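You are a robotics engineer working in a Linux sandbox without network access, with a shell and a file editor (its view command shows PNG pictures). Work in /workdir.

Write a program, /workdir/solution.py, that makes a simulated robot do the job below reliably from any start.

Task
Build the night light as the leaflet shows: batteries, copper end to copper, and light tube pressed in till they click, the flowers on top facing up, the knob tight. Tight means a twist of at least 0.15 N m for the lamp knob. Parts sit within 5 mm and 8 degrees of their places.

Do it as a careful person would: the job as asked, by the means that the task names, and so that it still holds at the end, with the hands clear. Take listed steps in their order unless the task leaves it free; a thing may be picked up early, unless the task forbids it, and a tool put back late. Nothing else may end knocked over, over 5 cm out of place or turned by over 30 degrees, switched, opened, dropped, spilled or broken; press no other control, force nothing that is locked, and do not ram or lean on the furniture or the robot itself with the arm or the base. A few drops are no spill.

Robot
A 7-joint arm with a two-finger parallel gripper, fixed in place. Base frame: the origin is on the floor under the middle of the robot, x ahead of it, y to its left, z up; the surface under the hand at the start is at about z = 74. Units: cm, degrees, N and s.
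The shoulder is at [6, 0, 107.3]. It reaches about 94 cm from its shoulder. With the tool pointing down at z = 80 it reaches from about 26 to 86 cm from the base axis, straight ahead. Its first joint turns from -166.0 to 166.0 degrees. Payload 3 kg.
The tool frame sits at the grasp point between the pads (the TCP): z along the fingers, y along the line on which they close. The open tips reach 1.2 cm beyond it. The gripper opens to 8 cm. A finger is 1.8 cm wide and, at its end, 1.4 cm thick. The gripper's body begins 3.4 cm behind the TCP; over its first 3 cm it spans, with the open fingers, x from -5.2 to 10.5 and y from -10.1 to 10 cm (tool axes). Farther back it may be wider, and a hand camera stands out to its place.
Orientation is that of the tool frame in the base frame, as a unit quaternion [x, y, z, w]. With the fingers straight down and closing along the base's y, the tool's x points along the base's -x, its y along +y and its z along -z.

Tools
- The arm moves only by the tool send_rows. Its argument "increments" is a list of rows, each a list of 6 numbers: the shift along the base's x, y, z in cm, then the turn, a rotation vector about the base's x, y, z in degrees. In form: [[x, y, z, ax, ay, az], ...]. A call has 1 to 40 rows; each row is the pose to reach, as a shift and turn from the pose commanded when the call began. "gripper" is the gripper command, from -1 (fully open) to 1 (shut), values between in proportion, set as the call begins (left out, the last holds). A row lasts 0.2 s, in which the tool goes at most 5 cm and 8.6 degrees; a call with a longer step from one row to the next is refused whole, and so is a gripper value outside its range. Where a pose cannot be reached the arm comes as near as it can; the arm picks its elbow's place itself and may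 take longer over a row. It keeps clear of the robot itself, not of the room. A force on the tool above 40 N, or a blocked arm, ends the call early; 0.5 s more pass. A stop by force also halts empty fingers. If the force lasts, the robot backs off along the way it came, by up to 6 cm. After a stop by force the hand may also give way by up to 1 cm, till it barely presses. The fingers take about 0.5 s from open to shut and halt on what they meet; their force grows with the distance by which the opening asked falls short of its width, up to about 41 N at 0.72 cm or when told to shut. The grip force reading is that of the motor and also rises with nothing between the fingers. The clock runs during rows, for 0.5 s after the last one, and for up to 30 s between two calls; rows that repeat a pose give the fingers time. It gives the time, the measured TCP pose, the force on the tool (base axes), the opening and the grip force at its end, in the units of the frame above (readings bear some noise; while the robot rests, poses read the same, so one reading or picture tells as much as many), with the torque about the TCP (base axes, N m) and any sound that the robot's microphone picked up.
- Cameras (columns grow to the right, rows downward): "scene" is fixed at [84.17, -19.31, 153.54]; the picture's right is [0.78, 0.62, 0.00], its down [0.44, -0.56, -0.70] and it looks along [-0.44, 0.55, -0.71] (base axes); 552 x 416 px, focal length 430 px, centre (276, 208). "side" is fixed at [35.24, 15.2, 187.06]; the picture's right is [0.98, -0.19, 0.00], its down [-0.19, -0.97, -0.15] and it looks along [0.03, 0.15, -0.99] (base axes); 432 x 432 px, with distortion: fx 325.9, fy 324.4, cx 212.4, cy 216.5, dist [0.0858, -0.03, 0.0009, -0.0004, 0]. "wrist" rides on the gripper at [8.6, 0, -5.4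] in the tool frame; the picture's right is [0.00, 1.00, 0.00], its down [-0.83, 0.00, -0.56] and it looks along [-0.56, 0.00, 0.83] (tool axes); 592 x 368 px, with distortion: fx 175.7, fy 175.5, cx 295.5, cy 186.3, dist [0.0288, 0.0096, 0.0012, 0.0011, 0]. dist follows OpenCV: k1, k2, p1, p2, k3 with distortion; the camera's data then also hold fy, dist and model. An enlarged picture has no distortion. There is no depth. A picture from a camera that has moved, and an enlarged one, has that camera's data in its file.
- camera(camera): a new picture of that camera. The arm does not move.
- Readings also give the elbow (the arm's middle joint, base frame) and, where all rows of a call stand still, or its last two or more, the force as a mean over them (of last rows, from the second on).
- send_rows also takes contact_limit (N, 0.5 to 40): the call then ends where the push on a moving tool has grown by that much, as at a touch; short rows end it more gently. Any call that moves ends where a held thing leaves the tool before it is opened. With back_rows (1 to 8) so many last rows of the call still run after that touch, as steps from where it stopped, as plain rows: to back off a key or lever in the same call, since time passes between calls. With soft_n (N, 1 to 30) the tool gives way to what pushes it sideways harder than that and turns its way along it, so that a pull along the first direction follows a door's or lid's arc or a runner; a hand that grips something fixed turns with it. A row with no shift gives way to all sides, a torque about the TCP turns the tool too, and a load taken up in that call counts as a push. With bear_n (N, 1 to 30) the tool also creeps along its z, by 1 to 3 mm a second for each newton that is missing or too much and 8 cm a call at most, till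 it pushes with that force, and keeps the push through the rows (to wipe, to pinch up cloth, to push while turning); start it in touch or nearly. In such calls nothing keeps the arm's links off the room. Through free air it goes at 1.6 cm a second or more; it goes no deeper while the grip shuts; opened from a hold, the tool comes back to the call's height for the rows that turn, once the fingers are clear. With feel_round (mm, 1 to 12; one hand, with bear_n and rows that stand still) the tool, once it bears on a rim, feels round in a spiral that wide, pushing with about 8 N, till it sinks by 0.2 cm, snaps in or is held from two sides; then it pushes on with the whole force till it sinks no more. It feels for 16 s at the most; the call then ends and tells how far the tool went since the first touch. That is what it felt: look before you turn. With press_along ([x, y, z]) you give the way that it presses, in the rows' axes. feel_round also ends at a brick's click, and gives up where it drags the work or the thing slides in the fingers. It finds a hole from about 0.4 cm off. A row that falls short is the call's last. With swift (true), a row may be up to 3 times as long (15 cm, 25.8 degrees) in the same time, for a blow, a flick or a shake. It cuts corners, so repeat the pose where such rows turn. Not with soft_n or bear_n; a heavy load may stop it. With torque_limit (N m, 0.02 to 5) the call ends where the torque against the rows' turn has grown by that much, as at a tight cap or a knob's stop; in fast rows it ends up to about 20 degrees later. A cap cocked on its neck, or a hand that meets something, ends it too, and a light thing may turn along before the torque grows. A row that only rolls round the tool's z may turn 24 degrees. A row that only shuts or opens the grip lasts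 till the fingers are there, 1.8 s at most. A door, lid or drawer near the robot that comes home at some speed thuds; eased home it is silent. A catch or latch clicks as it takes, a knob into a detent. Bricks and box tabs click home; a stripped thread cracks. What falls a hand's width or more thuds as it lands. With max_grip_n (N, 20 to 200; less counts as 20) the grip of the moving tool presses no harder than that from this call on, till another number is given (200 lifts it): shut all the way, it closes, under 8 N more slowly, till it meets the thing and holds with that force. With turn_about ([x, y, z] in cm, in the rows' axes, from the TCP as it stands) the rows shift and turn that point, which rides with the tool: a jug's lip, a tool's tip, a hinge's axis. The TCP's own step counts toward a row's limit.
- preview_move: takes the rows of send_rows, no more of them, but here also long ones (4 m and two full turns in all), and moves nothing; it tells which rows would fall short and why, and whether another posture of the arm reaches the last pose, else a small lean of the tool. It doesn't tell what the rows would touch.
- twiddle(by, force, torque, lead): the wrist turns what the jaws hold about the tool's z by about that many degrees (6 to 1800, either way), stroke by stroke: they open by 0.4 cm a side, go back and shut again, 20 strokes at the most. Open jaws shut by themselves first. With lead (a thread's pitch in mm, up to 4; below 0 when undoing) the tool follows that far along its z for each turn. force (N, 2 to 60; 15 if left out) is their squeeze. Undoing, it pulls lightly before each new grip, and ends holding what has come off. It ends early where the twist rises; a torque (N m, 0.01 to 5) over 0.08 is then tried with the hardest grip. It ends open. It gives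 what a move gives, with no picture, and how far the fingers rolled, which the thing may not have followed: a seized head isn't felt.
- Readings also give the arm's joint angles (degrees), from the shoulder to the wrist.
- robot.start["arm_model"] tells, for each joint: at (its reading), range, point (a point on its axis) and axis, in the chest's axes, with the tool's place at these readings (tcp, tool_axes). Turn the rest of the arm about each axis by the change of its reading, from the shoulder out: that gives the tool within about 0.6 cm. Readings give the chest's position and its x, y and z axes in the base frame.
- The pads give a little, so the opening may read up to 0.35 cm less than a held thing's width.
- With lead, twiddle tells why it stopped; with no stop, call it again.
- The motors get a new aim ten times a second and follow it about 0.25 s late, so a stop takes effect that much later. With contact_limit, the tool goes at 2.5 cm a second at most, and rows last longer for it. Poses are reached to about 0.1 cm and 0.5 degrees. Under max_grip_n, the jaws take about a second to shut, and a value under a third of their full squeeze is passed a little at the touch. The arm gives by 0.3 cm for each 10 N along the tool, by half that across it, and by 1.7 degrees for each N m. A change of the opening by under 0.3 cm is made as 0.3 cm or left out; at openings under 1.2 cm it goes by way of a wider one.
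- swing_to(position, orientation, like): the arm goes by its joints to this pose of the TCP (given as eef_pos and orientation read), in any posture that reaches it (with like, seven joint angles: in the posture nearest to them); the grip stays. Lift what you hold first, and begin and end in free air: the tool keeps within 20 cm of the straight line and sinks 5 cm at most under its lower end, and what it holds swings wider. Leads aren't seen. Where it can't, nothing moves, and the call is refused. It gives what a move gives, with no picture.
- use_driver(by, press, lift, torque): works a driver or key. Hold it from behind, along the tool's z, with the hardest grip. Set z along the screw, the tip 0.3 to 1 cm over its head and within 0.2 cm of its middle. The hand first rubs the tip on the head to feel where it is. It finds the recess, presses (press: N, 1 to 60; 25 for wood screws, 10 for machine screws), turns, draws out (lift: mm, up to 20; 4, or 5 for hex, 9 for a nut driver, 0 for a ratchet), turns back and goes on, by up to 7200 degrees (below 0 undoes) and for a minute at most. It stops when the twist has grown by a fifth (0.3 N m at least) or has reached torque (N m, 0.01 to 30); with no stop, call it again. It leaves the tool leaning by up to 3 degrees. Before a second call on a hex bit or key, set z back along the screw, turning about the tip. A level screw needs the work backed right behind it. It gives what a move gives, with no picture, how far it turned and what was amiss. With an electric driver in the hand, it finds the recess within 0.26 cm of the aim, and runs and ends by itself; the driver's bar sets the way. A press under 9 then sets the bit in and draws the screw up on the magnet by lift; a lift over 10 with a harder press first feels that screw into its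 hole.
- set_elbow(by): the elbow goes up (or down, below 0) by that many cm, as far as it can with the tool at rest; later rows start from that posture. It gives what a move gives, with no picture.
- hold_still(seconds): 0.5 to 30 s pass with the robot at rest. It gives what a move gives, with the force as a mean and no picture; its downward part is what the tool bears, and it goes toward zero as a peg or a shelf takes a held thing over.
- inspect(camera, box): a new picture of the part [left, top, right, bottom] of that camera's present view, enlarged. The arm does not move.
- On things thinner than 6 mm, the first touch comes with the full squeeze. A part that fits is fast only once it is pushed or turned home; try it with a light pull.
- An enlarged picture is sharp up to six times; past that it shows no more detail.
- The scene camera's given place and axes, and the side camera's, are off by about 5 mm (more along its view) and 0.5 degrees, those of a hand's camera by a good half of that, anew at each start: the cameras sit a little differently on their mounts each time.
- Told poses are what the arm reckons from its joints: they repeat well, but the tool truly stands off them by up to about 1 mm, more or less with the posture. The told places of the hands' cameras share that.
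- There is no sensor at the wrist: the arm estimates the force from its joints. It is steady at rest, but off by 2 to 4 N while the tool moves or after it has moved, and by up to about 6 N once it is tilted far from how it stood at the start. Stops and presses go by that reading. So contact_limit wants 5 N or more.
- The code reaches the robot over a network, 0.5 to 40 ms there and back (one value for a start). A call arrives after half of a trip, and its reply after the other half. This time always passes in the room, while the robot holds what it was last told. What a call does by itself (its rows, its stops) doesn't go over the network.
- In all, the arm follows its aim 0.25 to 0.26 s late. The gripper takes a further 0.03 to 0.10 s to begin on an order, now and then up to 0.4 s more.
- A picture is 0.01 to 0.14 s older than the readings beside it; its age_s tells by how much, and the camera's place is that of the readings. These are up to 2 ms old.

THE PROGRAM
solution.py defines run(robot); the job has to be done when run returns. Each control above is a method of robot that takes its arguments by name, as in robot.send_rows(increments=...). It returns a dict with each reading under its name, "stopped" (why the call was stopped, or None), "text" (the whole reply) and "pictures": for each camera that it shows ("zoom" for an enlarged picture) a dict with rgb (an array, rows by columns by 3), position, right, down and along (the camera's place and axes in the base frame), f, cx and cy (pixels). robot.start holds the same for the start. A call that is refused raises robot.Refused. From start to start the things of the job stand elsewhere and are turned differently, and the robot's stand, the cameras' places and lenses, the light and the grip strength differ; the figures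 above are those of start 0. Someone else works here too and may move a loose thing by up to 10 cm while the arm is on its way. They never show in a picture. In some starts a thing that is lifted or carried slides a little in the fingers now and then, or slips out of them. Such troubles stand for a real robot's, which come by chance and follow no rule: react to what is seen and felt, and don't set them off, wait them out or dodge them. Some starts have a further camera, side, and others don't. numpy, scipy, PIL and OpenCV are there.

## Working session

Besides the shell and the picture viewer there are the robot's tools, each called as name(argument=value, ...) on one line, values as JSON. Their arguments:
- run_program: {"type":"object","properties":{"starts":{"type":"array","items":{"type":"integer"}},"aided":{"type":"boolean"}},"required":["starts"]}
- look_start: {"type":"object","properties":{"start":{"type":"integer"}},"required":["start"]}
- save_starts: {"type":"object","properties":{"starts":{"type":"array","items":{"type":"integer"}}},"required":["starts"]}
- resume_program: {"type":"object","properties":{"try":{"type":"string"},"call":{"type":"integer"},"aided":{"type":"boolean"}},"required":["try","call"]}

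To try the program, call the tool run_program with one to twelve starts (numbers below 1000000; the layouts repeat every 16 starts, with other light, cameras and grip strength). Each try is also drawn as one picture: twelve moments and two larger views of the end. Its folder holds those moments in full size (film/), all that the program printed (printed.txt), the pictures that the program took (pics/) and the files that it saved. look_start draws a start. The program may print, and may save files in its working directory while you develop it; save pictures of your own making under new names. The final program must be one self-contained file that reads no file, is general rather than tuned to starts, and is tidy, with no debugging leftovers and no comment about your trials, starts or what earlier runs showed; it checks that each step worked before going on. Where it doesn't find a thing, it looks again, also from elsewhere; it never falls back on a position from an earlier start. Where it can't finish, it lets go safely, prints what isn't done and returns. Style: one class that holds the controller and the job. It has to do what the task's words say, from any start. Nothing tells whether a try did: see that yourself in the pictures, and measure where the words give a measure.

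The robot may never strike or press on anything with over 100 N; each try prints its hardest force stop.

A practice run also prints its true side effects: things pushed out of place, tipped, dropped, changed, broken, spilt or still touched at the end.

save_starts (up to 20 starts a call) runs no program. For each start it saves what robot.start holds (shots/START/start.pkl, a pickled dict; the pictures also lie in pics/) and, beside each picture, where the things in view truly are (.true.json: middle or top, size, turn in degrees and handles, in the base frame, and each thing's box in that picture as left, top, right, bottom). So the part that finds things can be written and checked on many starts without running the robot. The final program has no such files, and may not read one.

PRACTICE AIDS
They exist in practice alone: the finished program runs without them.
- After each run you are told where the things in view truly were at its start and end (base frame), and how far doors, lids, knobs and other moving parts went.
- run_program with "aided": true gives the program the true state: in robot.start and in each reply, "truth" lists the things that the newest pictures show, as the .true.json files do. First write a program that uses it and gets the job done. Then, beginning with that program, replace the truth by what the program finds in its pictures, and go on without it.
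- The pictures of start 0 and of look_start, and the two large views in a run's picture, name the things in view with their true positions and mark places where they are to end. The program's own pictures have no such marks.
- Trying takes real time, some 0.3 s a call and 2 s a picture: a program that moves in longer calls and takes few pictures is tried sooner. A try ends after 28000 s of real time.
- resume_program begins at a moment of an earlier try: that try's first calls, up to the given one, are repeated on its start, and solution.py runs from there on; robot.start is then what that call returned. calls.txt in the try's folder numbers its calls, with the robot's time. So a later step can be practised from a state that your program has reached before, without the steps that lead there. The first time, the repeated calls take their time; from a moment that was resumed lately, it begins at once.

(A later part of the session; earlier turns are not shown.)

```bash
cd /workdir && cat src/c_vision.py src/d_find.py
```

```text
# ---------------------------------------------------------------- pictures

def make_view(picture, fix, gain):
    """A picture with its camera; fix corrects the camera's told pose, gain its colour cast."""
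    told = pose(np.column_stack([picture["right"], picture["down"], picture["along"]]), picture["position"])
    rgb = cv2.GaussianBlur(np.asarray(picture["rgb"], np.float32) / 255, (0, 0), 0.8)
    rgb = np.clip(rgb * np.float32(gain), 0, 1)
    return SimpleNamespace(
        rgb=rgb, lab=cv2.cvtColor(rgb, cv2.COLOR_RGB2Lab),
        pose=told @ fix, told=told, screens=[], size=np.array(rgb.shape[1::-1]),
        f=np.array([picture["f"], picture.get("fy", picture["f"])]),
        centre=np.array([picture["cx"], picture["cy"]]) - 0.5,
        dist=np.asarray(picture.get("dist", np.zeros(5)), float))


def project(view, points):
    q = (np.asarray(points, float) - view.pose[:3, 3]) @ view.pose[:3, :3]
    xy = np.clip(q[..., :2] / np.maximum(q[..., 2:], 1e-3), -5, 5)
    if view.dist.any():
        k1, k2, p1, p2, k3 = view.dist
        x, y = xy[..., 0], xy[..., 1]
        r2 = x * x + y * y
        g = 1 + r2 * (k1 + r2 * (k2 + r2 * k3))
        xy = np.stack([x * g + 2 * p1 * x * y + p2 * (r2 + 2 * x * x),
                       y * g + p1 * (r2 + 2 * y * y) + 2 * p2 * x * y], axis=-1)
    return xy * view.f + view.centre


def rays(view, pixels):
    xy = (np.asarray(pixels, float).reshape(-1, 2) - view.centre) / view.f
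    if view.dist.any():
        xy = cv2.undistortPoints(xy[:, None], np.eye(3), view.dist)[:, 0]
    return unit(np.c_[xy, np.ones(len(xy))] @ view.pose[:3, :3].T)


def at_height(view, pixel, z):
    eye, ray = view.pose[:3, 3], rays(view, pixel)[0]
    return eye + ray * (z - eye[2]) / min(ray[2], -1e-3)


def pixels_per_cm(view, point):
    return view.f[0] / max((point - view.pose[:3, 3]) @ view.pose[:3, 2], 1.0)


def sample(image, pixels):
    p = np.asarray(pixels, np.float32)
    return cv2.remap(image, p[..., 0], p[..., 1], cv2.INTER_LINEAR, borderMode=cv2.BORDER_REPLICATE)


def in_sight(view, points):
    """Which points lie in the picture and aren't behind one of its screens (the hand, the leaflet)."""
    uv = project(view, points)
    seen = np.all((uv > 3) & (uv < view.size - 4), axis=-1)
    for T, boxes in view.screens:
        eye = carry(inv(T), view.pose[:3, 3])
        way = carry(inv(T), points) - eye + 1e-9
        for low, high in boxes:
            a, b = (low - eye) / way, (high - eye) / way
            enter, leave = np.minimum(a, b).max(-1), np.maximum(a, b).min(-1)
            seen &= ~((enter < leave) & (enter < 0.995) & (leave > 0))
    return seen


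def colour_gain(picture):
    """The gains that make the pale things in a picture (floor, wall, paper, fingers) grey."""
    rgb, gain = np.asarray(picture["rgb"], float)[::3, ::3].reshape(-1, 3) + 1, np.ones(3)
    for most in (0.28, 0.16, 0.1):
        top, least = (rgb * gain).max(1), (rgb * gain).min(1)
        pale = rgb[(top - least < most * top) & (top > 90) & (rgb.max(1) < 250)]
        if len(pale) > 200:
            gain = np.median(pale.mean(1, keepdims=True) / pale, axis=0)
    return gain


# hue from, hue to, saturation from, saturation to, value from, value to
COLOURS = {
    "red": (-22, 15, 0.2, 1, 0.12, 1), "orange": (15, 37, 0.54, 1, 0.2, 1), "yellow": (42, 72, 0.25, 1, 0.25, 1),
    "green": (90, 165, 0.2, 1, 0.1, 1), "blue": (214, 250, 0.33, 1, 0.1, 1), "azure": (192, 219, 0.38, 1, 0.15, 1),
    "copper": (10, 34, 0.45, 1, 0.2, 1), "brass": (35, 58, 0.5, 1, 0.15, 1), "wood": (20, 42, 0.2, 0.6, 0.2, 1),
    "black": (0, 360, 0, 0.4, 0, 0.4), "grey": (0, 360, 0, 0.2, 0.38, 1), "white": (0, 360, 0, 0.15, 0.5, 1),
    "violet": (255, 325, 0.12, 1, 0.25, 1)}


def coloured(view, pixels, colours):
    """1 where the picture has one of the colours at these pixels (rows by columns by 2)."""
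    h, s, v = np.moveaxis(cv2.cvtColor(sample(view.rgb, pixels), cv2.COLOR_RGB2HSV), -1, 0)
    mask = np.zeros(h.shape, bool)
    for h0, h1, s0, s1, v0, v1 in (COLOURS[colour] for colour in colours.split()):
        mask |= ((h - h0) % 360 <= h1 - h0) & (s >= s0) & (s <= s1) & (v >= v0) & (v <= v1)
    return mask.astype(np.float32)


def share(view, points, colours):
    """The share of the points in sight that have one of the colours, for each row of points."""
    rows = points.reshape(-1, *points.shape[-2:])
    seen = in_sight(view, rows)
    shares = (coloured(view, project(view, rows), colours) * seen).sum(1) / np.maximum(seen.sum(1), 0.3 * seen.shape[1])
    return shares.reshape(points.shape[:-2])


def spots(view, middle, half, colours, radius):
    """Places on the level of middle, best first, where a patch has the colours and its surround hasn't."""
    cell = max(half / 120, radius / 7)
    a = np.arange(-half, half, cell)
    grid = middle + np.stack([*np.meshgrid(a, a), np.zeros((len(a), len(a)))], axis=-1)
    mask = coloured(view, project(view, grid), colours) * in_sight(view, grid)
    a = cell * np.arange(-int((1.5 * radius + 2) / cell), int((1.5 * radius + 2) / cell) + 1)
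    r = np.hypot(*np.meshgrid(a, a))
    core, rim = (r <= radius).astype(np.float32), ((r > 1.25 * radius + 0.9) & (r <= a[-1])).astype(np.float32)
    worth = cv2.filter2D(mask, -1, core / core.sum() - 1.3 * rim / rim.sum(), borderType=cv2.BORDER_CONSTANT)
    found = []
    while len(found) < 5 and worth.max() > 0.22:
        peak = grid[np.unravel_index(worth.argmax(), worth.shape)]
        near = np.linalg.norm(grid - peak, axis=-1) < 2 * radius + 0.5
        found.append(grid[near & (worth > 0.85 * worth.max())].mean(0))
        worth[near] = 0
    return found


# ---------------------------------------------------------------- fitting outlines

def outline(shape, T, view):
    """Points and tangents, in the solid's frame, of the edges that it shows to the camera."""
    eye = carry(inv(T), view.pose[:3, 3])
    gap = max(0.13, shape.radius / 16)
    points, tangents = [], []
    for i, (r, h) in enumerate(shape.rh):
        if r > 0:
            out = circle(1, 0, int(np.clip(6.3 * r / gap, 30, 100)))
            before, after = (nr * (out @ eye - r) + nh * (eye[2] - h) > 0 for nr, nh in shape.normals[[i - 1, i]])
            out = out[(before != after) | (before & shape.lined[i])]
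            points.append(out * r + h * Z)
            tangents.append(np.cross(Z, out))
        (nr, nh), (r2, h2) = shape.normals[i], shape.rh[(i + 1) % len(shape.rh)]
        cosine = (nr * r - nh * (eye[2] - h)) / (nr * np.hypot(*eye[:2]) + 1e-9)
        if nr > 0.1 and abs(cosine) < 1 and h2 - h > 0.3:
            count = int(np.clip((h2 - h) / gap, 3, 40))
            s = (np.arange(count)[:, None] + 0.5) / count
            for a in np.arctan2(eye[1], eye[0]) + np.arccos(cosine) * np.array([-1, 1]):
                out = np.array([np.cos(a), np.sin(a), 0])
                start, end = out * r + h * Z, out * r2 + h2 * Z
                points.append(start + s * (end - start))
                tangents.append(np.tile(unit(end - start), (count, 1)))
    points, tangents = np.vstack(points), np.vstack(tangents)
    steps = np.geomspace(0.1, 2 * shape.radius + shape.high - shape.low, 24)
    walk = points[:, None] + steps[:, None] * unit(eye - points)[:, None]
    cells = np.stack([np.hypot(walk[..., 0], walk[..., 1]) * 50, (walk[..., 2] - shape.low) * 50 + 2], axis=-1)
    keep = ~sample(shape.section, cells).any(axis=1) & in_sight(view, carry(T, points))
    return points[keep], tangents[keep]


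def snap(view, points, tangents, reach):
    """The picture's edge across each expected edge point: its pixel, its normal and its clearness."""
    uv = project(view, points)
    along = unit(project(view, points + 0.01 * tangents) - uv)
    across = np.c_[-along[:, 1], along[:, 0]]
    steps = np.arange(-np.ceil(reach) - 2, np.ceil(reach) + 2.5)
    line = uv[:, None] + steps[:, None] * across[:, None]
    profile = sum(sample(view.lab, line + k * along[:, None]) for k in (-1.5, 0, 1.5)) / 3
    slope = np.linalg.norm(profile[:, 2:] - profile[:, :-2], axis=2)
    mid = slope[:, 1:-1]
    peak = (mid >= slope[:, :-2]) & (mid > slope[:, 2:])
    i, k = np.arange(len(uv)), (peak * mid / (mid + 8) * np.exp(-0.7 * (steps[2:-2] / reach) ** 2)).argmax(1)
    a, b, c = slope[i, k], slope[i, k + 1], slope[i, k + 2]
    offset = steps[k + 2] + np.clip(0.5 * (a - c) / np.minimum(a - 2 * b + c, -1e-6), -0.5, 0.5)
    return uv + offset[:, None] * across, across, peak[i, k] * b ** 2 / (b ** 2 + 9)


def fit(views, edges, start, spread, reach, rounds=8):
    """Moves a thing from the pose start till its edges lie on those of the views.

    edges(T, view) gives its edge points and tangents. spread is how far it may be off along and
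    about its own axes, reach how far (cm) its edges may be. Returns the pose and the share of its
    edges that were met.
    """
    x, spread = np.zeros(6), np.r_[spread[:3], np.radians(spread[3:])]
    for part in np.r_[np.linspace(0, 1, rounds - 1), 1]:
        T = nudged(start, x)
        trials = [nudged(start, x + 1e-3 * step) for step in np.diag(spread)]
        rows = []
        for view in views:
            points, tangents = edges(T, view)
            if len(points) < 8:
                continue
            world = carry(T, points)
            scale = pixels_per_cm(view, world.mean(0))
            close = max(1.5, 0.04 * scale)
            span = close * max(reach * scale / close, 1) ** (1 - part)
            found, across, clear = snap(view, world, tangents @ T[:3, :3].T, span)
            uv = project(view, world)
            slopes = [np.sum((project(view, carry(t, points)) - uv) * across, 1) * 1e3 for t in trials]
            rows.append(np.c_[np.column_stack(slopes) / span, np.sum((uv - found) * across, 1) / span, clear])
        if not rows:
            return start, 0.0
        rows = np.vstack(rows)
        J, miss, clear = rows[:, :6], rows[:, 6], rows[:, 7]
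        step = np.zeros(6)
        for width in (1.0, 0.6, 0.4, 0.4):
            weight = clear / (1 + ((miss + J @ step) / width) ** 2) ** 2
            step = -np.linalg.solve(J.T @ (weight[:, None] * J) + np.eye(6), J.T @ (weight * miss) + x / spread)
        x = x + step * spread
    return nudged(start, x), float(np.mean(clear * np.exp(-((miss + J @ step) / 0.8) ** 2)))


def best_fit(views, edges, starts, spread, reach):
    """The best of the fits from several starting poses."""
    rough = sorted((fit(views, edges, T, spread, reach, 6) for T in starts), key=lambda f: -f[1])
    return max((fit(views, edges, T, spread, reach / 2) for T, _ in rough[:3]), key=lambda f: f[1])


def edges_of(shape, offset=np.eye(4), segments=()):
    """The edge function of a solid that stands at offset in the fitted frame, and of further straight edges."""
    def edges(T, view):
        points, tangents = outline(shape, T @ offset, view)
        points, tangents = carry(offset, points), tangents @ offset[:3, :3].T
        if len(segments):
            more, along = lines(segments, 0.2)
            seen = in_sight(view, carry(T, more))
            points, tangents = np.vstack([points, more[seen]]), np.vstack([tangents, along[seen]])
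        return points, tangents
    return edges




# ---------------------------------------------------------------- finding things

def camera_fix(view):
    """How the hand's camera truly sits, from a view of the open pads, and how well their edges were met."""
    edges = np.array(PAD_EDGES)
    model = lines(carry(inv(MOUNT), np.vstack([edges, edges * (1, -1, 1)])), 0.06)
    starts = [nudged(view.told, [*by, 0, 0, 0]) for by in lattice((-0.3, 0, 0.3), (-0.3, 0, 0.3), (-0.6, 0, 0.6))]
    T, score = best_fit([view], lambda T, view: model, starts, [0.3, 0.3, 0.4, 0.2, 0.2, 0.2], 0.25)
    return inv(T) @ view.told, score


def colour_match(view, kind, T):
    """How well the part's colours show where they should; a disc that is seen edge-on shows none."""
    facing = unit(view.pose[:3, 3] - T[:3, 3]) @ T[:3, 2]
    if kind.shape is DISC and abs(facing) < 0.2:
        return 1.0
    shares = [share(view, carry(T, points), kind.back if kind.back and facing < 0 else colours) for points, colours in kind.patches]
    return float(np.mean(np.minimum(1.0, np.array(shares) / 0.6)) ** 2)


def spill(view, kind, T):
    """The share of the part's colour just outside its outline."""
    hull = cv2.convexHull(project(view, carry(T, kind.shape.skin)).astype(np.float32))[:, 0]
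    around = np.vstack([hull + k * (np.roll(hull, 1, axis=0) - hull) for k in (0, 0.25, 0.5, 0.75)])
    around += unit(around - around.mean(0)) * 0.35 * pixels_per_cm(view, T[:3, 3])
    return float(coloured(view, around[None], kind.colours).mean())


def measure(views, kind, starts, slack=0.5):
    """The part's pose near one of the starting poses, and how sure that is (0 to 1)."""
    spread = [slack, slack, slack, kind.tilt, kind.tilt, kind.spin]
    T, score = best_fit(views, edges_of(kind.shape, segments=kind.segments), starts, spread, slack * (0.8 + kind.radius / 6))
    return T, score * max(colour_match(view, kind, T) for view in views)


def recognise(view, kind, spot):
    """The pose of a part of this kind whose colour shows at the spot, and how sure that is."""
    ways, found = [(R, level) for R, level in kind.ways if abs(level - spot[2]) < 3], []
    for tried in (4, 1) if len(ways) > 12 else (12,):
        starts = [pose(R, at_height(view, project(view, spot), level) - R @ kind.anchor) for R, level in ways]
        starts.sort(key=lambda T: -sum(share(view, carry(T, points), colours) for points, colours in kind.patches))
        T, sure = measure([view], kind, starts[:tried])
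        found.append((T, sure * (1 - 0.6 * spill(view, kind, T))))
        spot = carry(T, kind.anchor)
        if not 0.15 < sure < PLAIN:
            break
    return max(found, key=lambda f: f[1])


def find_leaflet(view, foot):
    """The leaflet's board, which leans back behind the foot: no wood on it, and wood along its lower edges."""
    page = lattice(np.linspace(-20, 20, 9), (1, 6), (0,))
    around = np.vstack([lattice(np.linspace(-20, 20, 9), (-1.2,), (0,)), lattice((-22.2, 22.2), (1, 3, 5, 7), (0,))])
    poses = np.array([pose(turn(Z, heading(foot) - 90 + yaw), [*foot[:2], TABLE]) @ pose(LEAFLET_LEAN, (side, back, 0))
                      for yaw, side, back in product(range(-30, 31, 3), range(-24, 25, 2), np.arange(9, 30, 1.2))])
    on, beside = (points @ poses[:, :3, :3].transpose(0, 2, 1) + poses[:, None, :3, 3] for points in (page, around))
    worth = share(view, beside, "wood") * share(view, on, "grey black")
    return poses[worth.argmax()], float(worth.max())


def rack_discs(rack):
    """The five discs' poses; the rack's frame lies amid the mirror discs, with z toward the front."""
    return [rack @ pose(None, (1.5 - k) * DISC_SPACING * Z) for k in range(5)]


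def find_rack(view, middle):
    """The rack's frame, from the red that its four mirror discs show, and how well they cover it."""
    pixels = np.stack(np.meshgrid(*(np.arange(n) for n in view.size)), axis=-1)
    red = cv2.morphologyEx(coloured(view, pixels, "red").astype(np.uint8), cv2.MORPH_OPEN, np.ones((2, 2)))
    labels, stats = cv2.connectedComponentsWithStats(cv2.dilate(red, np.ones((15, 15))))[1:3]
    if len(stats) < 2:
        return None, 0.0
    red = (red > 0) & (labels == 1 + stats[1:, cv2.CC_STAT_AREA].argmax())
    centre, tried = at_height(view, pixels[red].mean(0), DISC_LEVEL), []
    for bearing in heading(middle) + np.arange(-60, 61, 4):
        rack = frame(Z, -turn(Z, bearing)[:, 0], centre)
        for _ in range(4):
            drawn = np.zeros(red.shape, np.uint8)
            for disc in rack_discs(rack)[:4]:
                cv2.fillPoly(drawn, [np.round(project(view, carry(disc, circle(6, 0, 24)))).astype(np.int32)], 1)
            if drawn.any():
                tried.append((rack, float((red & (drawn > 0)).sum() / (red | (drawn > 0)).sum())))
                rack = shifted(rack, centre - at_height(view, pixels[drawn > 0].mean(0), DISC_LEVEL))
    return max(tried, key=lambda t: t[1], default=(None, 0.0))


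def rack_edges(rack, view):
    """The upper rims of the five discs, in the rack's frame."""
    rim = circle(6, 0, 60)
    rim = rim[rim[:, 1] > -1]
    points = np.vstack([carry(disc, rim) for disc in rack_discs(np.eye(4))])
    seen = in_sight(view, carry(rack, points))
    return points[seen], np.tile(np.cross(Z, rim / 6), (5, 1))[seen]


def leaning(T):
    """Poses near T of a disc that stands in its slot: rolled along it, and leaning either way."""
    across = unit(T[:3, 2] * (1, 1, 0))
    along, foot = np.cross(Z, across), T[:3, 3] - 6 * unit(Z - T[:3, 2] * T[2, 2])
    for roll, lean in product((-2.4, -1.2, 0, 1.2, 2.4), (-16, -8, 0, 8, 16)):
        up = turn(along, lean) @ Z
        yield frame(up, turn(along, lean) @ across, foot + roll * along + 6 * up)


def rim_tangent(centre, side):
    """Where the hand's camera sees a held disc's rim end, and the rim's outward normal there (tool frame)."""
    way = (centre - MOUNT[:3, 3]) * (1, 0, 1)
    out = turn(Y, side * (90 + np.degrees(np.arcsin(6 / norm(way))))) @ unit(way)
    return centre + 6 * out, out


def rim_overshoot(view, tool, end, out):
    """How far beyond end the thin line of an edge-on rim runs, or None.

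    Before its end the line has two edges and nothing crosses it; at the end an edge crosses it, and its own stop.
    """
    def edges(axis, by, contrast):
        change = np.linalg.norm(np.roll(strip, by, axis) - np.roll(strip, -by, axis), axis=2) ** 3
        return change / (change + contrast ** 3)

    def traced(image, rows, bends):
        return np.array([np.roll(image, (row, bend), (0, 1)) for row, bend in zip(rows, bends)])

    along, across = np.arange(-3.5, 2.4, 0.025), np.arange(-0.48, 0.48, 0.02)
    strip = sample(view.lab, project(view, carry(tool, end + along[:, None, None] * out + across[:, None] * Y)))
    left, right, crossing = np.roll(edges(1, 1, 6), 3, 1), np.roll(edges(1, 1, 6), -3, 1), edges(0, 2, 8)
    line = np.minimum(left, right) / 2 + (left + right) / 4
    eye, rows = carry(inv(tool), view.pose[:3, 3]), np.arange(3, 60)
    nearer = np.sqrt(12 * 0.025 * rows)
    bends = np.round(eye[1] * nearer / (norm(end - eye) - nearer) / 0.02).astype(int)
    before, after = traced(line, rows, bends), traced(line, range(-8, -2), [0] * 6)
    worth = (before.mean(0) + before[:7].mean(0)) / 2 * (1 - after.mean(0)) * crossing
    worth = (worth * (1 - 0.6 * traced(crossing, rows[2:], bends[2:]).max(0)))[50:-10, 19:30].max(1)
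    best = (worth * (1 + 0.6 * np.exp(-(along[50:-10] / 0.3) ** 2))).argmax()
    return along[50 + best] if worth[best] > 0.15 else None
```

```bash
cd /workdir && cat src/e_arm.py src/f_plan.py
```

```text
# ---------------------------------------------------------------- the arm

def arm_of(start):
    model = start["arm_model"]
    chest = pose(np.transpose(start["chest axes"]), start["chest position"])
    axes = Rotation.from_matrix(np.transpose(model["tool_axes"])).as_matrix()
    return SimpleNamespace(at=np.array(model["at"]), range=np.array(model["range"]), points=carry(chest, model["point"]),
                           axes=unit(np.array(model["axis"]) @ chest[:3, :3].T), tool=chest @ pose(axes, model["tcp"]))


def arm_at(arm, joints):
    """The tool's pose at these joint angles, and a point and the direction of each joint's axis."""
    turns = Rotation.from_rotvec(arm.axes * np.radians(joints - arm.at)[:, None]).as_matrix()
    R, t, points, axes = np.eye(3), np.zeros(3), np.zeros((7, 3)), np.zeros((7, 3))
    for i, step in enumerate(turns):
        points[i], axes[i] = R @ arm.points[i] + t, R @ arm.axes[i]
        R = R @ step
        t = points[i] - R @ arm.points[i]
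    return pose(R, t) @ arm.tool, points, axes


def in_reach(arm, goal):
    """Whether the arm is long enough for the tool to have this pose."""
    shoulder, elbow, wrist = carry(inv(goal), arm.points[0]), arm.points[3], carry(inv(arm.tool), arm.points[5])
    length = norm(elbow - arm.points[0]) + norm(elbow - arm.points[5])
    return np.hypot(norm(shoulder[:2]) - norm(wrist[:2]), shoulder[2] - wrist[2]) < length - 0.6


def joints_for(arm, goal, joints=None):
    """Joint angles that reach goal with the elbow up and well within their ranges, or None."""
    if not in_reach(arm, goal):
        return None
    low, high = arm.range[:, 0] + 6, arm.range[:, 1] - 6
    low[3], high[3] = 42, min(high[3], 162)
    fresh = joints is None
    if fresh:
        bearing = heading(goal[:3, 3] - 20 * goal[:3, 2] - arm.points[0])
        sideways = goal[:3, 2] @ turn(Z, bearing)[:, 1]
        joints = np.array([bearing, 25, 0, 105, 90 * sideways, 50 + 25 * abs(sideways), 0])
        T = arm_at(arm, joints)[0]
        across = turn_onto(T[:3, 2], goal[:3, 2]) @ T[:3, :2]
        joints[6] = (heading(goal[:3, 0] @ across) - low[6] + 22) % 360 + low[6] - 22
    joints = np.clip(joints, low, high)
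    for _ in range(30):
        T, points, axes = arm_at(arm, joints)
        miss = np.r_[(goal[:3, 3] - T[:3, 3]) / 30, cv2.Rodrigues(goal[:3, :3] @ T[:3, :3].T)[0][:, 0]]
        if norm(miss) < 1e-3:
            return joints
        J = np.vstack([np.cross(axes, T[:3, 3] - points).T / 30, axes.T])
        free = np.where((joints <= low) | (joints >= high), 0.02, 1.0) * (1, 1, 0.15, 1, 1, 1, 1)
        step = free * (J.T @ np.linalg.solve((J * free) @ J.T + 1e-4 * np.eye(6), miss))
        joints = np.clip(joints + np.degrees(step) / max(1, 2.5 * norm(step)), low, high)
    return None


def arm_balls(arm, joints):
    """Middles and radii of balls that cover the forearm and the wrist."""
    tool, points, axes = arm_at(arm, joints)
    elbow, wrist, forearm, side = points[3], points[5], axes[4], axes[5]
    links = [(elbow, wrist, 6.0), (wrist + 7.5 * side, wrist + 4 * side - 18 * forearm, 5.7),
             (wrist, carry(tool, -21 * Z), 5.7), (carry(tool, -25 * Z), carry(tool, -13 * Z), 5.2)]
    return np.vstack([np.c_[np.linspace(a, b, 6), np.full(6, radius)] for a, b, radius in links])


def strain(arm, joints):
    """How awkward a posture is: elbow aside, arm stretched, or a joint near its end."""
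    spare = np.minimum(joints - arm.range[:, 0], arm.range[:, 1] - joints)
    return abs(joints[2]) / 20 + max(0, 62 - joints[3]) / 15 + np.maximum(0, 25 - spare).sum() / 15


# ---------------------------------------------------------------- room to move

def box_gap(points, T, boxes):
    """The least distance (5 at most) from the points to boxes that stand in the frame T; below 0 within them."""
    local = (points - T[:3, 3]) @ T[:3, :3]
    local = local[np.all((local > boxes[:, 0].min(0) - 5) & (local < boxes[:, 1].max(0) + 5), axis=1)]
    out = np.maximum(boxes[:, :1] - local, local - boxes[:, 1:])
    clear = np.maximum(out, 0)
    gap = np.sqrt(np.einsum("ijk,ijk->ij", clear, clear).min(initial=25))
    return float(gap if gap > 0 else out.max(-1).min())


def part_gap(points, T, shape):
    """The least distance from the points to the cylinder round a part."""
    x, y, z = carry(inv(T), points).T
    beyond = np.maximum(np.maximum(shape.low - z, z - shape.high), 0)
    return float(np.hypot(np.maximum(np.hypot(x, y) - shape.radius, 0), beyond).min(initial=5))


def arm_gap(points, arm, joints):
    balls = arm_balls(arm, joints)
    return float(min((cdist(points, balls[:, :3]) - balls[:, 3]).min(initial=5), (balls[:, 2] - balls[:, 3]).min() - MAT))


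def lowest(T, boxes):
    return float(T[2, 3] + (boxes * T[2, :3]).min(1).sum(1).min())


def within(points, place, distance):
    return points[np.linalg.norm(points - place, axis=1) < distance]


def hidden(points, tool, place):
    """Whether some of the points stand between the hand's camera and the place."""
    way = (tool @ MOUNT)[:3, 3] - place
    along = (points - place) @ unit(way)
    aside = np.linalg.norm(points - place - along[:, None] * unit(way), axis=1)
    return bool(np.any((along > 1.5) & (along < norm(way)) & (aside < 1.6)))


def backed(tool, by):
    return shifted(tool, -by * tool[:3, 2])


def span(kind, in_hand):
    """How far the part keeps the pads apart, held by its faces or by its sides."""
    return kind.shape.high - kind.shape.low if abs(in_hand[1, 2]) > 0.7 else kind.width


def squared(kind, in_hand):
    """The part's pose in the tool frame once the pads have squared it and drawn it to their middle."""
    middle = carry(in_hand, kind.grip * Z)
    axis = np.sign(in_hand[1, 2]) * Y if abs(in_hand[1, 2]) > 0.7 else unit(in_hand[:3, 2] * (1, 0, 1))
    R = turn_onto(in_hand[:3, 2], axis) @ in_hand[:3, :3]
    return pose(R, middle * (1, 0, 1) - R @ (kind.grip * Z))


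def grip_depth(kind):
    """How far beyond the TCP the gripped point of the part's axis lies."""
    return (kind.shape.radius if kind.shape is DISC else 0) + 1.2 - kind.depth


JITTERS = np.random.default_rng(0).uniform((-0.25, -0.15, -0.3, -0.05, -0.05, -0.09), (0.25, 0.15, 0, 0.05, 0.05, 0.09), (300, 6))


def grasps(kind, T):
    """Ways to take the part from above, the plainest first: how awkward each is, the tool's pose and its opening.

    In the awkward ones the closing pads tip the part a little, or push it to their middle.
    """
    axis, middle, ways = T[:3, 2], carry(T, kind.grip * Z), []
    if kind.shape is DISC or kind.shape is BATTERY:
        level = unit(axis * (1, 1, 1 if kind.shape is DISC else 0.5))
        ways += [(abs(pitch) / 15, y, turn(y, pitch) @ unit(y * y[2] - Z)) for y in (level, -level) for pitch in range(-48, 49, 6)]
    if kind.shape is not DISC:
        up = axis if axis[2] > 0 else -axis
        across = unit(np.cross(up, Z)) if up[2] < 0.99 else T[:3, 0]
        for spin in range(0, 360, 10):
            y = turn(up, spin) @ across
            for pitch in range(-135, 136, 5):
                z = turn(y, pitch) @ -up
                if z[2] < -0.65:
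                    ways.append((min(abs(pitch), angle(z, -Z) + 10) / 15 + 0.4 * (pitch % 10 + spin % 20 > 0), y, z))
    radius = kind.shape.radius if kind.shape is DISC else 0
    variants = list(product((0, -7, 7, -14, 14), (0, -2, 2)[:1 + 2 * kind.slides], (1.8, 0.8)))
    extras = [abs(roll) / 4 + 1.2 * abs(aside) + 0.8 * (spare < 1) for roll, aside, spare in variants]
    costs = np.add.outer([way[0] for way in ways], extras)
    for i, k in zip(*np.unravel_index(np.argsort(costs, axis=None), costs.shape)):
        (_, y, z), (roll, aside, spare) = ways[i], variants[k]
        tool, pivot = frame(y, z, middle + aside * y - grip_depth(kind) * z), middle - radius * Z
        R = turn(tool[:3, 0], roll)
        tool = pose(R, pivot - R @ pivot) @ tool
        opening = span(kind, inv(tool) @ T) + 2 * abs(aside) + (4 * radius + 2) * np.sin(np.radians(abs(roll))) + spare
        if opening <= 8 and tool[2, 2] < -0.65:
            yield costs[i, k], tool, max(1.3, opening)


def berth(seats, entry, **rest):
    """Where a part may be put: poses that are all the same to it, and heights above them.

    At entry the part comes level with what stands round, at mouth it may meet a rim, and at rest it comes to rest.
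    From highest down it may be let go, and if it sticks below enough it is in. The tool's z rises by steepest at most.
    """
    return SimpleNamespace(**{**dict(seats=seats, entry=entry, mouth=entry, rest=0.0, highest=0.3, enough=0.0, steepest=0.3), **rest})


def spun(T, two_faced=False, step=10):
    return [T @ pose(turn(Z, spin) @ turn(X, flip)) for flip in (0, 180)[:1 + two_faced] for spin in range(0, 360, step)]


def berth_in_lamp(part, lamp, built):
    """The part's place in the lamp; built are the poses of the parts that are there already."""
    if part.sort == "battery":
        clips = [side for side in (-1, 1) if not (built and built[0][0, 3] * side > 0)]
        seats = [T for side in clips for T in spun(lamp @ pose(turn(X, -90), (3.3 * side, 0, part.height)), step=5)]
        return berth(seats, 3.6, mouth=1.6, rest=part.rest, highest=part.rest, steepest=-0.8)
    seats = spun(lamp @ pose(None, part.height * Z), part.kind.two_faced)
    entry = (5.5 if len(built) < 4 else 16.75) - part.kind.shape.low - part.height
    if len(built) < 4 or part.rest:
        return berth(seats, entry, rest=part.rest, highest=part.rest)
    return berth(seats, entry, highest=entry - 0.45, enough=entry - 1.2)


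def berth_at_home(kind, home):
    """The slot, stand or peg that a part came in. A disc may reach its bottom early, having slid in the fingers."""
    seats = spun(home, kind.two_faced, 4)
    if kind.shape is DISC:
        return berth(seats, 1.6 + kind.depth, enough=kind.depth, steepest=-0.6)
    return berth(seats, 1.4, highest=0.6, enough=0.6)


def berth_on_table(kind, place, tilt):
    """A free place on the table, with the part's axis tilted from the upright by that much."""
    ways = [turn(Z, yaw) @ turn(Y, tilt) for yaw in range(0, 360, 45 if tilt else 360)]
    height = TABLE - (kind.shape.skin @ ways[0][2]).min()
    return berth([T for R in ways for T in spun(pose(R, [*place[:2], height]), kind.two_faced, 15)], 2.0, mouth=0.0, steepest=-0.6)
```

```bash
cd /workdir && sed -n 1,400p src/g_job.py
```

```text
# ---------------------------------------------------------------- the job

class NightLight:
    """The controller and the job. A step that goes wrong raises RuntimeError and is begun again."""

    def __init__(self, robot):
        self.robot, self.reading, self.arm = robot, robot.start, arm_of(robot.start)
        self.fix, self.gain, self.bias, self.lens = np.eye(4), np.ones(3), np.zeros(3), None
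        self.lamp = self.leaflet = self.slots = None
        self.loose, self.last_seen = {}, {}     # parts that wait: their poses, and where they last were
        self.built = []                         # poses of the parts in the lamp, in the foot's frame
        self.homes, self.holders = {}, {}       # poses of parts in their stands and slots, and points on those
        self.held = self.in_hand = None         # the step whose part is held, and its pose in the tool frame
        self.taken_at = self.seat = None        # the tool's pose when it took that part, and the part's in the lamp
        self.clicked, self.misses = False, []   # whether that part has clicked home; grasps that did not work

    # ------------------------------------------------------------ moving

    @property
    def tool(self):
        return pose(Rotation.from_quat(self.reading["orientation"]).as_matrix(), self.reading["eef_pos"] + self.bias)

    @property
    def joints(self):
        return np.array(self.reading["joint angles"])

    def call(self, control, **arguments):
        """Works a control and notes a click or a lost part. Returns why the call was stopped, if it was."""
        self.reading = getattr(self.robot, control)(**arguments)
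        stopped = self.reading["stopped"] or ""
        self.clicked |= any(sound in str(self.reading.get("heard", "")) for sound in ("snap", "click"))
        if self.held and ("left the tool" in stopped or self.reading["width"] < 0.6 * span(self.held.kind, self.in_hand) - 0.1):
            self.last_seen[self.held.name], self.held = self.tool @ self.in_hand, None
            raise RuntimeError("it slipped out of the fingers")
        return stopped

    def move(self, goal, stride=4.0, touch=None):
        """Goes straight to goal. With touch (N) it stops at a contact, and tells whether it met none."""
        shift = goal[:3, 3] - self.tool[:3, 3]
        spin = np.degrees(cv2.Rodrigues(goal[:3, :3] @ self.tool[:3, :3].T)[0][:, 0])
        count = min(40, int(max(norm(shift) / stride, norm(spin) / 7)) + 1)
        rows = np.outer(np.arange(1, count + 1) / count, np.r_[shift, spin]).tolist()
        stopped = self.call("send_rows", increments=rows, **({"contact_limit": touch} if touch else {}))
        if stopped and not touch:
            raise RuntimeError(f"the arm was stopped ({stopped})")
        return not stopped

    def settle(self, goal):
        """Goes to goal and takes out what the arm falls short."""
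        for _ in range(2):
            self.move(goal, 2.0)
            distance, degrees = apart(self.tool, goal)
            if distance < 0.1 and degrees < 0.6:
                return
        if distance > 0.25 or degrees > 1.5:
            raise RuntimeError("the hand does not get where it should")

    def push(self, rest):
        """How much harder the tool presses down than when the force read rest."""
        return self.reading["force"][2] - rest

    def ease_off(self, rest):
        self.call("send_rows", increments=[[0, 0, max(0, self.push(rest)) / STIFFNESS, 0, 0, 0]])

    def open(self, width):
        self.held = None
        self.call("send_rows", increments=[[0] * 6], gripper=float(np.clip(1 - width / 4, -1, 1)))

    def shut(self, force):
        self.call("send_rows", increments=[[0] * 6], gripper=1.0, max_grip_n=force)

    def swing(self, joints, splits=3):
        """Goes to a posture by the joints, in legs that stay near a straight line. Tells whether there was a way."""
        path = np.array([arm_at(self.arm, q)[0][:3, 3] for q in np.linspace(self.joints, joints, 9)])
        bent = (np.linalg.norm(path - np.linspace(path[0], path[-1], 9), axis=1).max() > 12
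                or path[:, 2].min() < path[[0, -1], 2].min() - 3)
        if not (bent and splits):
            goal = arm_at(self.arm, joints)[0]
            with suppress(self.robot.Refused):
                stopped = self.call("swing_to", position=goal[:3, 3].tolist(), like=joints.tolist(),
                                    orientation=Rotation.from_matrix(goal[:3, :3]).as_quat().tolist())
                if stopped:
                    raise RuntimeError(f"the arm was stopped ({stopped})")
                return True
        return splits > 0 and self.swing((self.joints + joints) / 2, splits - 1) and self.swing(joints, splits - 1)

    def obstacles(self, but=None):
        """Points on all that is known to stand on the table."""
        clouds = [np.zeros((0, 3)), *self.holders.values()]
        clouds += [carry(T, STEP[name].kind.shape.skin) for name, T in self.loose.items() if name != but]
        if self.lamp is not None:
            clouds.append(carry(self.lamp, FOOT.skin))
            clouds += [carry(self.lamp @ T, part.kind.shape.skin) for part, T in zip(STEPS, self.built)]
        if self.seat is not None and not self.held:
            clouds.append(carry(self.seat, STEPS[len(self.built)].kind.shape.skin))
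        if self.leaflet is not None:
            clouds.append(carry(self.leaflet, lattice(np.linspace(-22.5, 22.5, 36), np.linspace(0, 33.5, 27), (0.7,))))
        return np.vstack(clouds)

    def room(self, points, joints):
        """The least room round the arm, the hand and what it holds, in this posture."""
        tool, boxes = arm_at(self.arm, joints)[0], hand_boxes(self.reading["width"])
        gaps = [box_gap(points, tool, boxes), arm_gap(points, self.arm, joints), lowest(tool, boxes) - MAT - 2]
        if self.held:
            T, shape = tool @ self.in_hand, self.held.kind.shape
            gaps += [part_gap(points, T, shape), carry(T, shape.skin)[:, 2].min() - MAT - 2]
        return min(gaps)

    def is_clear(self, points, start, end, widening):
        """Whether the way by the joints has 3 cm of room, or near its ends about as much as they have."""
        length = apart(arm_at(self.arm, start)[0], arm_at(self.arm, end)[0])[0] + np.abs(end - start).max() / 4
        first, last = self.room(points, start), self.room(points, end)
        for s in np.linspace(0, 1, int(length / 2.5) + 3)[1:-1]:
            needed = min(3, 0.7 * first + widening * length * s, 0.7 * last + widening * length * (1 - s))
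            if self.room(points, start + s * (end - start)) < needed - 0.05:
                return False
        return True

    def reach(self, goal):
        """Goes to goal by the joints, rising first and coming down last as far as is needed. Tells whether it could."""
        joints, points = joints_for(self.arm, goal), self.obstacles()
        if joints is None:
            return False
        ends = []
        for q in (self.joints, joints):
            T = arm_at(self.arm, q)[0]
            inward = unit((self.arm.points[0] - T[:3, 3]) * (1, 1, 0))
            lifts = [(up + back, joints_for(self.arm, shifted(T, up * Z + back * inward), q))
                     for up, back in ((6, 0), (12, 0), (6, 5), (12, 8), (18, 4), (18, 16), (24, 24)) if T[2, 3] + up < 122]
            ends.append([(0, q)] + [(cost + 5, via) for cost, via in lifts
                                    if via is not None and self.is_clear(points, q, via, 0)])
        for (rise, first), (sink, last) in sorted(product(*ends), key=lambda pair: pair[0][0] + pair[1][0]):
            if self.is_clear(points, first, last, 0.25):
                return all(self.swing(q) for q in [first] * (rise > 0) + [last] + [joints] * (sink > 0))
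        return False

    def travel(self, goal):
        if not self.reach(goal):
            raise RuntimeError("there is no clear way for the arm")

    def go(self, goal):
        """Goes to goal in a straight line if it is near, else by the joints."""
        distance, degrees = apart(self.tool, goal)
        if distance < 7 and degrees < 22:
            self.move(goal, 2.0)
        else:
            self.travel(goal)

    # ------------------------------------------------------------ looking

    def look(self, place=None, half=None):
        """A view from the hand's camera, whole or enlarged to half (cm) round a place."""
        if place is None:
            picture = self.robot.camera(camera="wrist")["pictures"]["wrist"]
            self.lens = make_view(picture, self.fix, self.gain)
        else:
            self.lens.pose = self.tool @ MOUNT @ self.fix
            reach = self.lens.size / 2 * np.clip(2 * half * pixels_per_cm(self.lens, place) / self.lens.size[1], 1 / 6, 0.9)
            middle = np.clip(project(self.lens, place), reach, self.lens.size - reach)
            picture = self.robot.inspect(camera="wrist", box=[*(middle - reach), *(middle + reach)])["pictures"]["zoom"]
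        view = make_view(picture, self.fix, self.gain)
        tool = view.told @ inv(MOUNT)
        self.bias = tool[:3, 3] - self.reading["eef_pos"]
        view.screens.append((tool, hand_boxes(self.reading["width"])[:10]))
        if self.leaflet is not None:
            view.screens.append((self.leaflet, [LEAFLET + [(-1.5, 1, 0), (1.5, 2, 0)]]))
        return view

    def station(self, bearing, radius=50, yaw=0):
        """A pose high over the table's edge from which the hand's camera overlooks that bearing."""
        return pose(pointing_down(bearing + yaw), self.arm.points[0] * (1, 1, 0) + turn(Z, bearing) @ (radius, 0, 108))

    def bearing(self, T):
        return heading(T[:3, 3] - self.arm.points[0])

    def visit(self, goals):
        """Goes to each of the goals that the arm can get to, and yields there."""
        return (goal for goal in goals if self.reach(goal))

    def tour(self, bearing, offsets=(-28, 28, 0, -42, 42)):
        return self.visit(self.station(bearing + offset) for offset in offsets)

    def viewpoints(self, place, distance):
        """Poses from which the hand's camera has a free view of the place, from different sides."""
        points, bearing = self.obstacles(), heading(place - self.arm.points[0])
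        for yaw in (0, 45, -45, 90, -90, 135, -135):
            R = pointing_down(bearing + yaw)
            for far in (distance, distance + 8, distance + 16):
                goal = pose(R, place - R @ carry(MOUNT, far * Z))
                joints = joints_for(self.arm, goal)
                if joints is not None and self.room(points, joints) > 3 and not hidden(points, goal, place + Z):
                    yield goal
                    break

    def calibrate(self, bearing):
        """Measures the colour cast of the hand's camera, and its true place against the open pads."""
        self.open(8)
        for _ in self.tour(bearing, (0, -15, 15, -30)):
            self.fix, self.gain = np.eye(4), colour_gain(self.robot.camera(camera="wrist")["pictures"]["wrist"])
            self.look()
            self.fix, sure = camera_fix(self.look(carry(self.tool, 0.2 * Z), 4.1))
            if sure > 0.7:
                return
        raise RuntimeError("the hand's camera does not show the pads clearly")

    def candidates(self, view, kind, middle, half):
        """Spots in the view that may be a part of this kind, leaving out what shows of the known parts."""
        known = [(T, STEP[name].kind.shape) for name, T in self.loose.items()]
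        if self.lamp is not None:
            known += [(self.lamp, FOOT), *((self.lamp @ T, part.kind.shape) for part, T in zip(STEPS, self.built))]
        eye, levels = view.pose[:3, 3], {}
        for _, level in kind.ways:
            levels.setdefault(round(level / 4), level)
        return [spot for level in levels.values()
                for spot in spots(view, np.r_[middle[:2], level], half, kind.colours, kind.radius)
                if all(part_gap(spot + np.outer(np.arange(0, 20, 0.1), unit(eye - spot)), T, shape) > 0.08 for T, shape in known)]

    def spot(self, wide, kind, middle, half=45):
        """The pose of a part of this kind that shows in the wide view, or None."""
        found = [(None, SURE + 0.1)]
        for rough in self.candidates(wide, kind, middle, half):
            view = self.look(rough, 2.5 + 0.6 * max(2 * kind.shape.radius, 1.6 * (kind.shape.high - kind.shape.low)))
            found += [recognise(view, kind, spot) for spot in spots(view, rough, 3 * kind.radius + 3, kind.colours, kind.radius)
                      if norm(spot - rough) < 1 + kind.radius]
            if max(sure for _, sure in found) > PLAIN:
                break
        return max(found, key=lambda f: f[1])[0]

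    def remember(self, name, T):
        """Notes a part's pose; one that stands nearly upright is upright."""
        kind = STEP[name].kind
        if kind.two_faced and kind.shape is not DISC and T[2, 2] < 0:
            T = T @ pose(turn(X, 180))
        if angle(T[:3, 2], Z) < kind.tilt / 2:
            T = pose(turn_onto(T[:3, 2], Z) @ T[:3, :3], T[:3, 3])
        self.loose[name] = self.last_seen[name] = T
        if name in ("tube", "washer"):
            self.holders.setdefault(name, circle(1.6 if name == "tube" else 0.6, 0, 12) + (*T[:2, 3], 76.2 if name == "tube" else 75.0))
        if name in self.holders and angle(T[:3, 2], self.homes.get(name, T)[:3, 2]) < 4 and apart(T, self.homes.get(name, T))[0] < 1.5:
            self.homes[name] = T

    def spot_parts(self, names, middle, half=45):
        wide = self.look()
        for name in names:
            T = self.spot(wide, STEP[name].kind, middle, half)
            if T is not None:
                self.remember(name, T)

    def find_lamp(self, bearing):
        kind, before = lamp_kind(len(self.built)), self.lamp
        for _ in self.tour(bearing, (0, -15, 15, -35, 35)):
            self.lamp = None
            T = self.spot(self.look(), kind, carry(self.tool, (-15, 0, 0)))
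            self.lamp = before if T is None else T
            if T is not None:
                return
        raise RuntimeError("the lamp's foot is not to be seen")

    def find_discs(self):
        """Looks for the rack from the present station and measures it from in front. Tells whether it did."""
        rack, cover = find_rack(self.look(), self.lamp[:3, 3] - self.arm.points[0])
        if cover < 0.35:
            return False
        for _ in self.visit(self.viewpoints(rack[:3, 3], 38)):
            view = self.look(rack[:3, 3] - 2 * rack[:3, 2], 19)
            rough = find_rack(view, -rack[:3, 2])[0]
            starts = [nudged(T, [x, 0, z, 0, 0, 0]) for T in (rack, rough) if T is not None for x in (-1, 1) for z in (-1, 0, 1)]
            T, sure = best_fit([view], rack_edges, starts, [1.5, 0.1, 1.5, 0.1, 6, 0.01], 1.0)
            if sure > 0.4:
                self.slots = rack_discs(T)
                for name, disc in zip(DISCS, self.slots):
                    self.holders[name] = carry(disc, lattice(np.linspace(-5, 5, 15), (-4.4,), (-1, 0, 1)))
                    self.remember(name, disc)
                return True
        return False

    def survey(self):
        """Finds the foot, the leaflet and the parts, beginning where the fixed camera looks at the table.

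        Small parts that do not show yet are sought in their turn.
        """
        scene, base = make_view(self.robot.start["pictures"]["scene"], np.eye(4), 1), self.arm.points[0] * (1, 1, 0)
        bearing = heading(at_height(scene, scene.centre, TABLE) - base)
        self.calibrate(bearing)
        self.find_lamp(bearing)
        bearing, boards = self.bearing(self.lamp), []
        for _ in self.tour(bearing, (0, 12, -12)):
            boards.append(find_leaflet(self.look(), self.lamp[:3, 3] - base))
            self.leaflet = shifted(max(boards, key=lambda board: board[1])[0], base)
            if boards[-1][1] > 0.7:
                break
        if not (self.slots or any(self.find_discs() for _ in self.tour(bearing))):
            raise RuntimeError("the discs are not to be seen")
        for _ in self.tour(bearing):
            self.spot_parts([part.name for part in STEPS if part.name not in self.loose], carry(self.tool, (-12, 0, 0)), 34)
            if len(self.loose) == len(STEPS):
                break
        if "tube" not in self.loose:
            self.search("tube")

    def search(self, name):
        """Looks for a part in its holder, round where it last was, then from all the stations."""
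        if name in self.homes:
            for _ in islice(self.visit(self.viewpoints(self.homes[name][:3, 3], 26)), 2):
                self.loose[name] = self.homes[name]
                if self.remeasure(name, True):
                    return
        if name in self.last_seen:
            place = np.r_[self.last_seen[name][:2, 3], MAT]
            for _ in islice(self.visit(self.viewpoints(place, 34)), 3):
                self.spot_parts([name], place, 22)
                if name in self.loose:
                    return
        for _ in self.visit(self.station(self.bearing(self.lamp) + offset, radius, yaw)
                            for yaw, radius, offset in product((0, 80), (50, 66), (-30, 0, 30))):
            self.spot_parts([name], carry(self.tool, (-12, 0, 0)))
            if name in self.loose:
                return
        raise RuntimeError("it is not to be seen")

    def remeasure(self, name, afresh):
        """Measures a loose part from where the hand is; afresh, it may also lie another way or a little aside."""
        kind, T = STEP[name].kind, self.loose.pop(name)
        shape = kind.shape
        middle, size = carry(T, (shape.low + shape.high) / 2 * Z), max(shape.radius, (shape.high - shape.low) / 2)
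        view = self.look(middle, size + (2.5 if afresh else 1.2))
        found = [measure([view], kind, [T], 0.6 if afresh else 0.25)]
        if afresh and shape is DISC:
            if found[0][1] < PLAIN:
                found.append(measure([view], kind, list(leaning(T)), 0.8))
        elif afresh:
            found += [recognise(view, kind, spot) for spot in self.candidates(view, kind, middle, 4 + 2 * size)[:2]]
        T, sure = max(found, key=lambda f: f[1])
        if sure > SURE:
            self.remember(name, T)
        return sure > SURE

    def measure_lamp(self):
        """Measures the lamp from where the hand is, and tells whether it stands about where it stood."""
        kind = lamp_kind(len(self.built))
        view = self.look(carry(self.lamp, (kind.anchor[2] + kind.shape.high) / 2 * Z), 7.0)
        if self.held and self.held.kind.shape is not DISC:
            view.screens.append((self.tool @ self.in_hand, [bounds(self.held.kind.shape)]))
        upright = pose(turn(Z, heading(self.lamp[:3, 0])), [*self.lamp[:2, 3], TABLE])
        T, sure = best_fit([view], edges_of(kind.shape, segments=kind.segments), [upright],
                           [0.4, 0.4, 0.1, kind.tilt, kind.tilt, kind.spin], 0.5)
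        found = sure * colour_match(view, kind, T) > SURE
        if found:
            self.lamp = T
        return found

    def measure_held(self):
        """Measures how the part sits in the fingers. Returns how far that is from what was thought, or None."""
        before, tool, shape = self.in_hand, self.tool, self.held.kind.shape
        if shape is DISC:
            ends = [rim_tangent(before[:3, 3], side) for side in (-1, 1)]
            found = [rim_overshoot(self.look(carry(tool, end), 2.6), tool, end, out) for end, out in ends]
            T = None if None in found else shifted(before, np.linalg.lstsq([out for _, out in ends], found, rcond=1e-3)[0])
            if T is None or T[2, 3] > 5.55:     # farther out, the pads hide one end of the rim
                return None
            self.in_hand = T
        else:
            middle, size = carry(before, (shape.low + shape.high) / 2 * Z), max(shape.radius, (shape.high - shape.low) / 2)
            view = self.look(carry(tool, middle), size + 1.3)
            tool, edges, spread = view.told @ inv(MOUNT), edges_of(shape, before), [0.3, 0.1, 0.3, 1.5, 6, 2]
            T, sure = best_fit([view], edges, [tool], spread, 0.3)
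            if sure < 0.7:
                starts = [nudged(tool, [x, 0, z, 0, np.radians(a), 0])
                          for x, z, a in lattice((-0.8, 0, 0.8), (0, 0.6, 1.2), (-16, -5, 5, 16))]
                T, sure = max((T, sure), best_fit([view], edges, starts, spread, 0.5), key=lambda f: f[1])
            if sure < SURE:
                return None
            self.in_hand = inv(tool) @ T @ before
        return max(norm(carry(self.in_hand, h * Z) - carry(before, h * Z)) for h in (shape.low, shape.high))

    # ------------------------------------------------------------ planning

    def plan_placing(self, part, in_hand, berth, near=None):
        """How to put the part in a berth, or None: its seat, the tool's pose there, and how far above that to let go.

        Of the seats it takes an easy one for the arm, or one that keeps the tool near the pose near.
        """
        def fits(T):
            return (lowest(T, boxes[8:]) > MAT + 0.5 and box_gap(within(nearby, T[:3, 3], 9), T, boxes[:8]) > 0.1
                    and box_gap(nearby, T, boxes[8:]) > 0.6)

        points, boxes = self.obstacles(part.name), hand_boxes(span(part.kind, in_hand) + 1.1)
        nearby, outward = within(points, berth.seats[0][:3, 3], 32), turn(Z, self.bearing(berth.seats[0]))
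        options, best = [], None
        for seat, tool in zip(berth.seats, np.array(berth.seats) @ inv(in_hand)):
            if tool[2, 2] > berth.steepest:
                continue
            if near is not None:
                cost = apart(tool, near)[1] / 10 + norm((tool - near)[:2, 3]) / 3
            elif part.sort == "battery":
                cost = angle(tool[:3, 2], -Z) / 5
            elif tool[2, 2] < -0.6:
                cost = angle(tool[:3, 2] - 0.3 * tool[:3, 0], outward @ (0.3, 0, -1)) / 15
```

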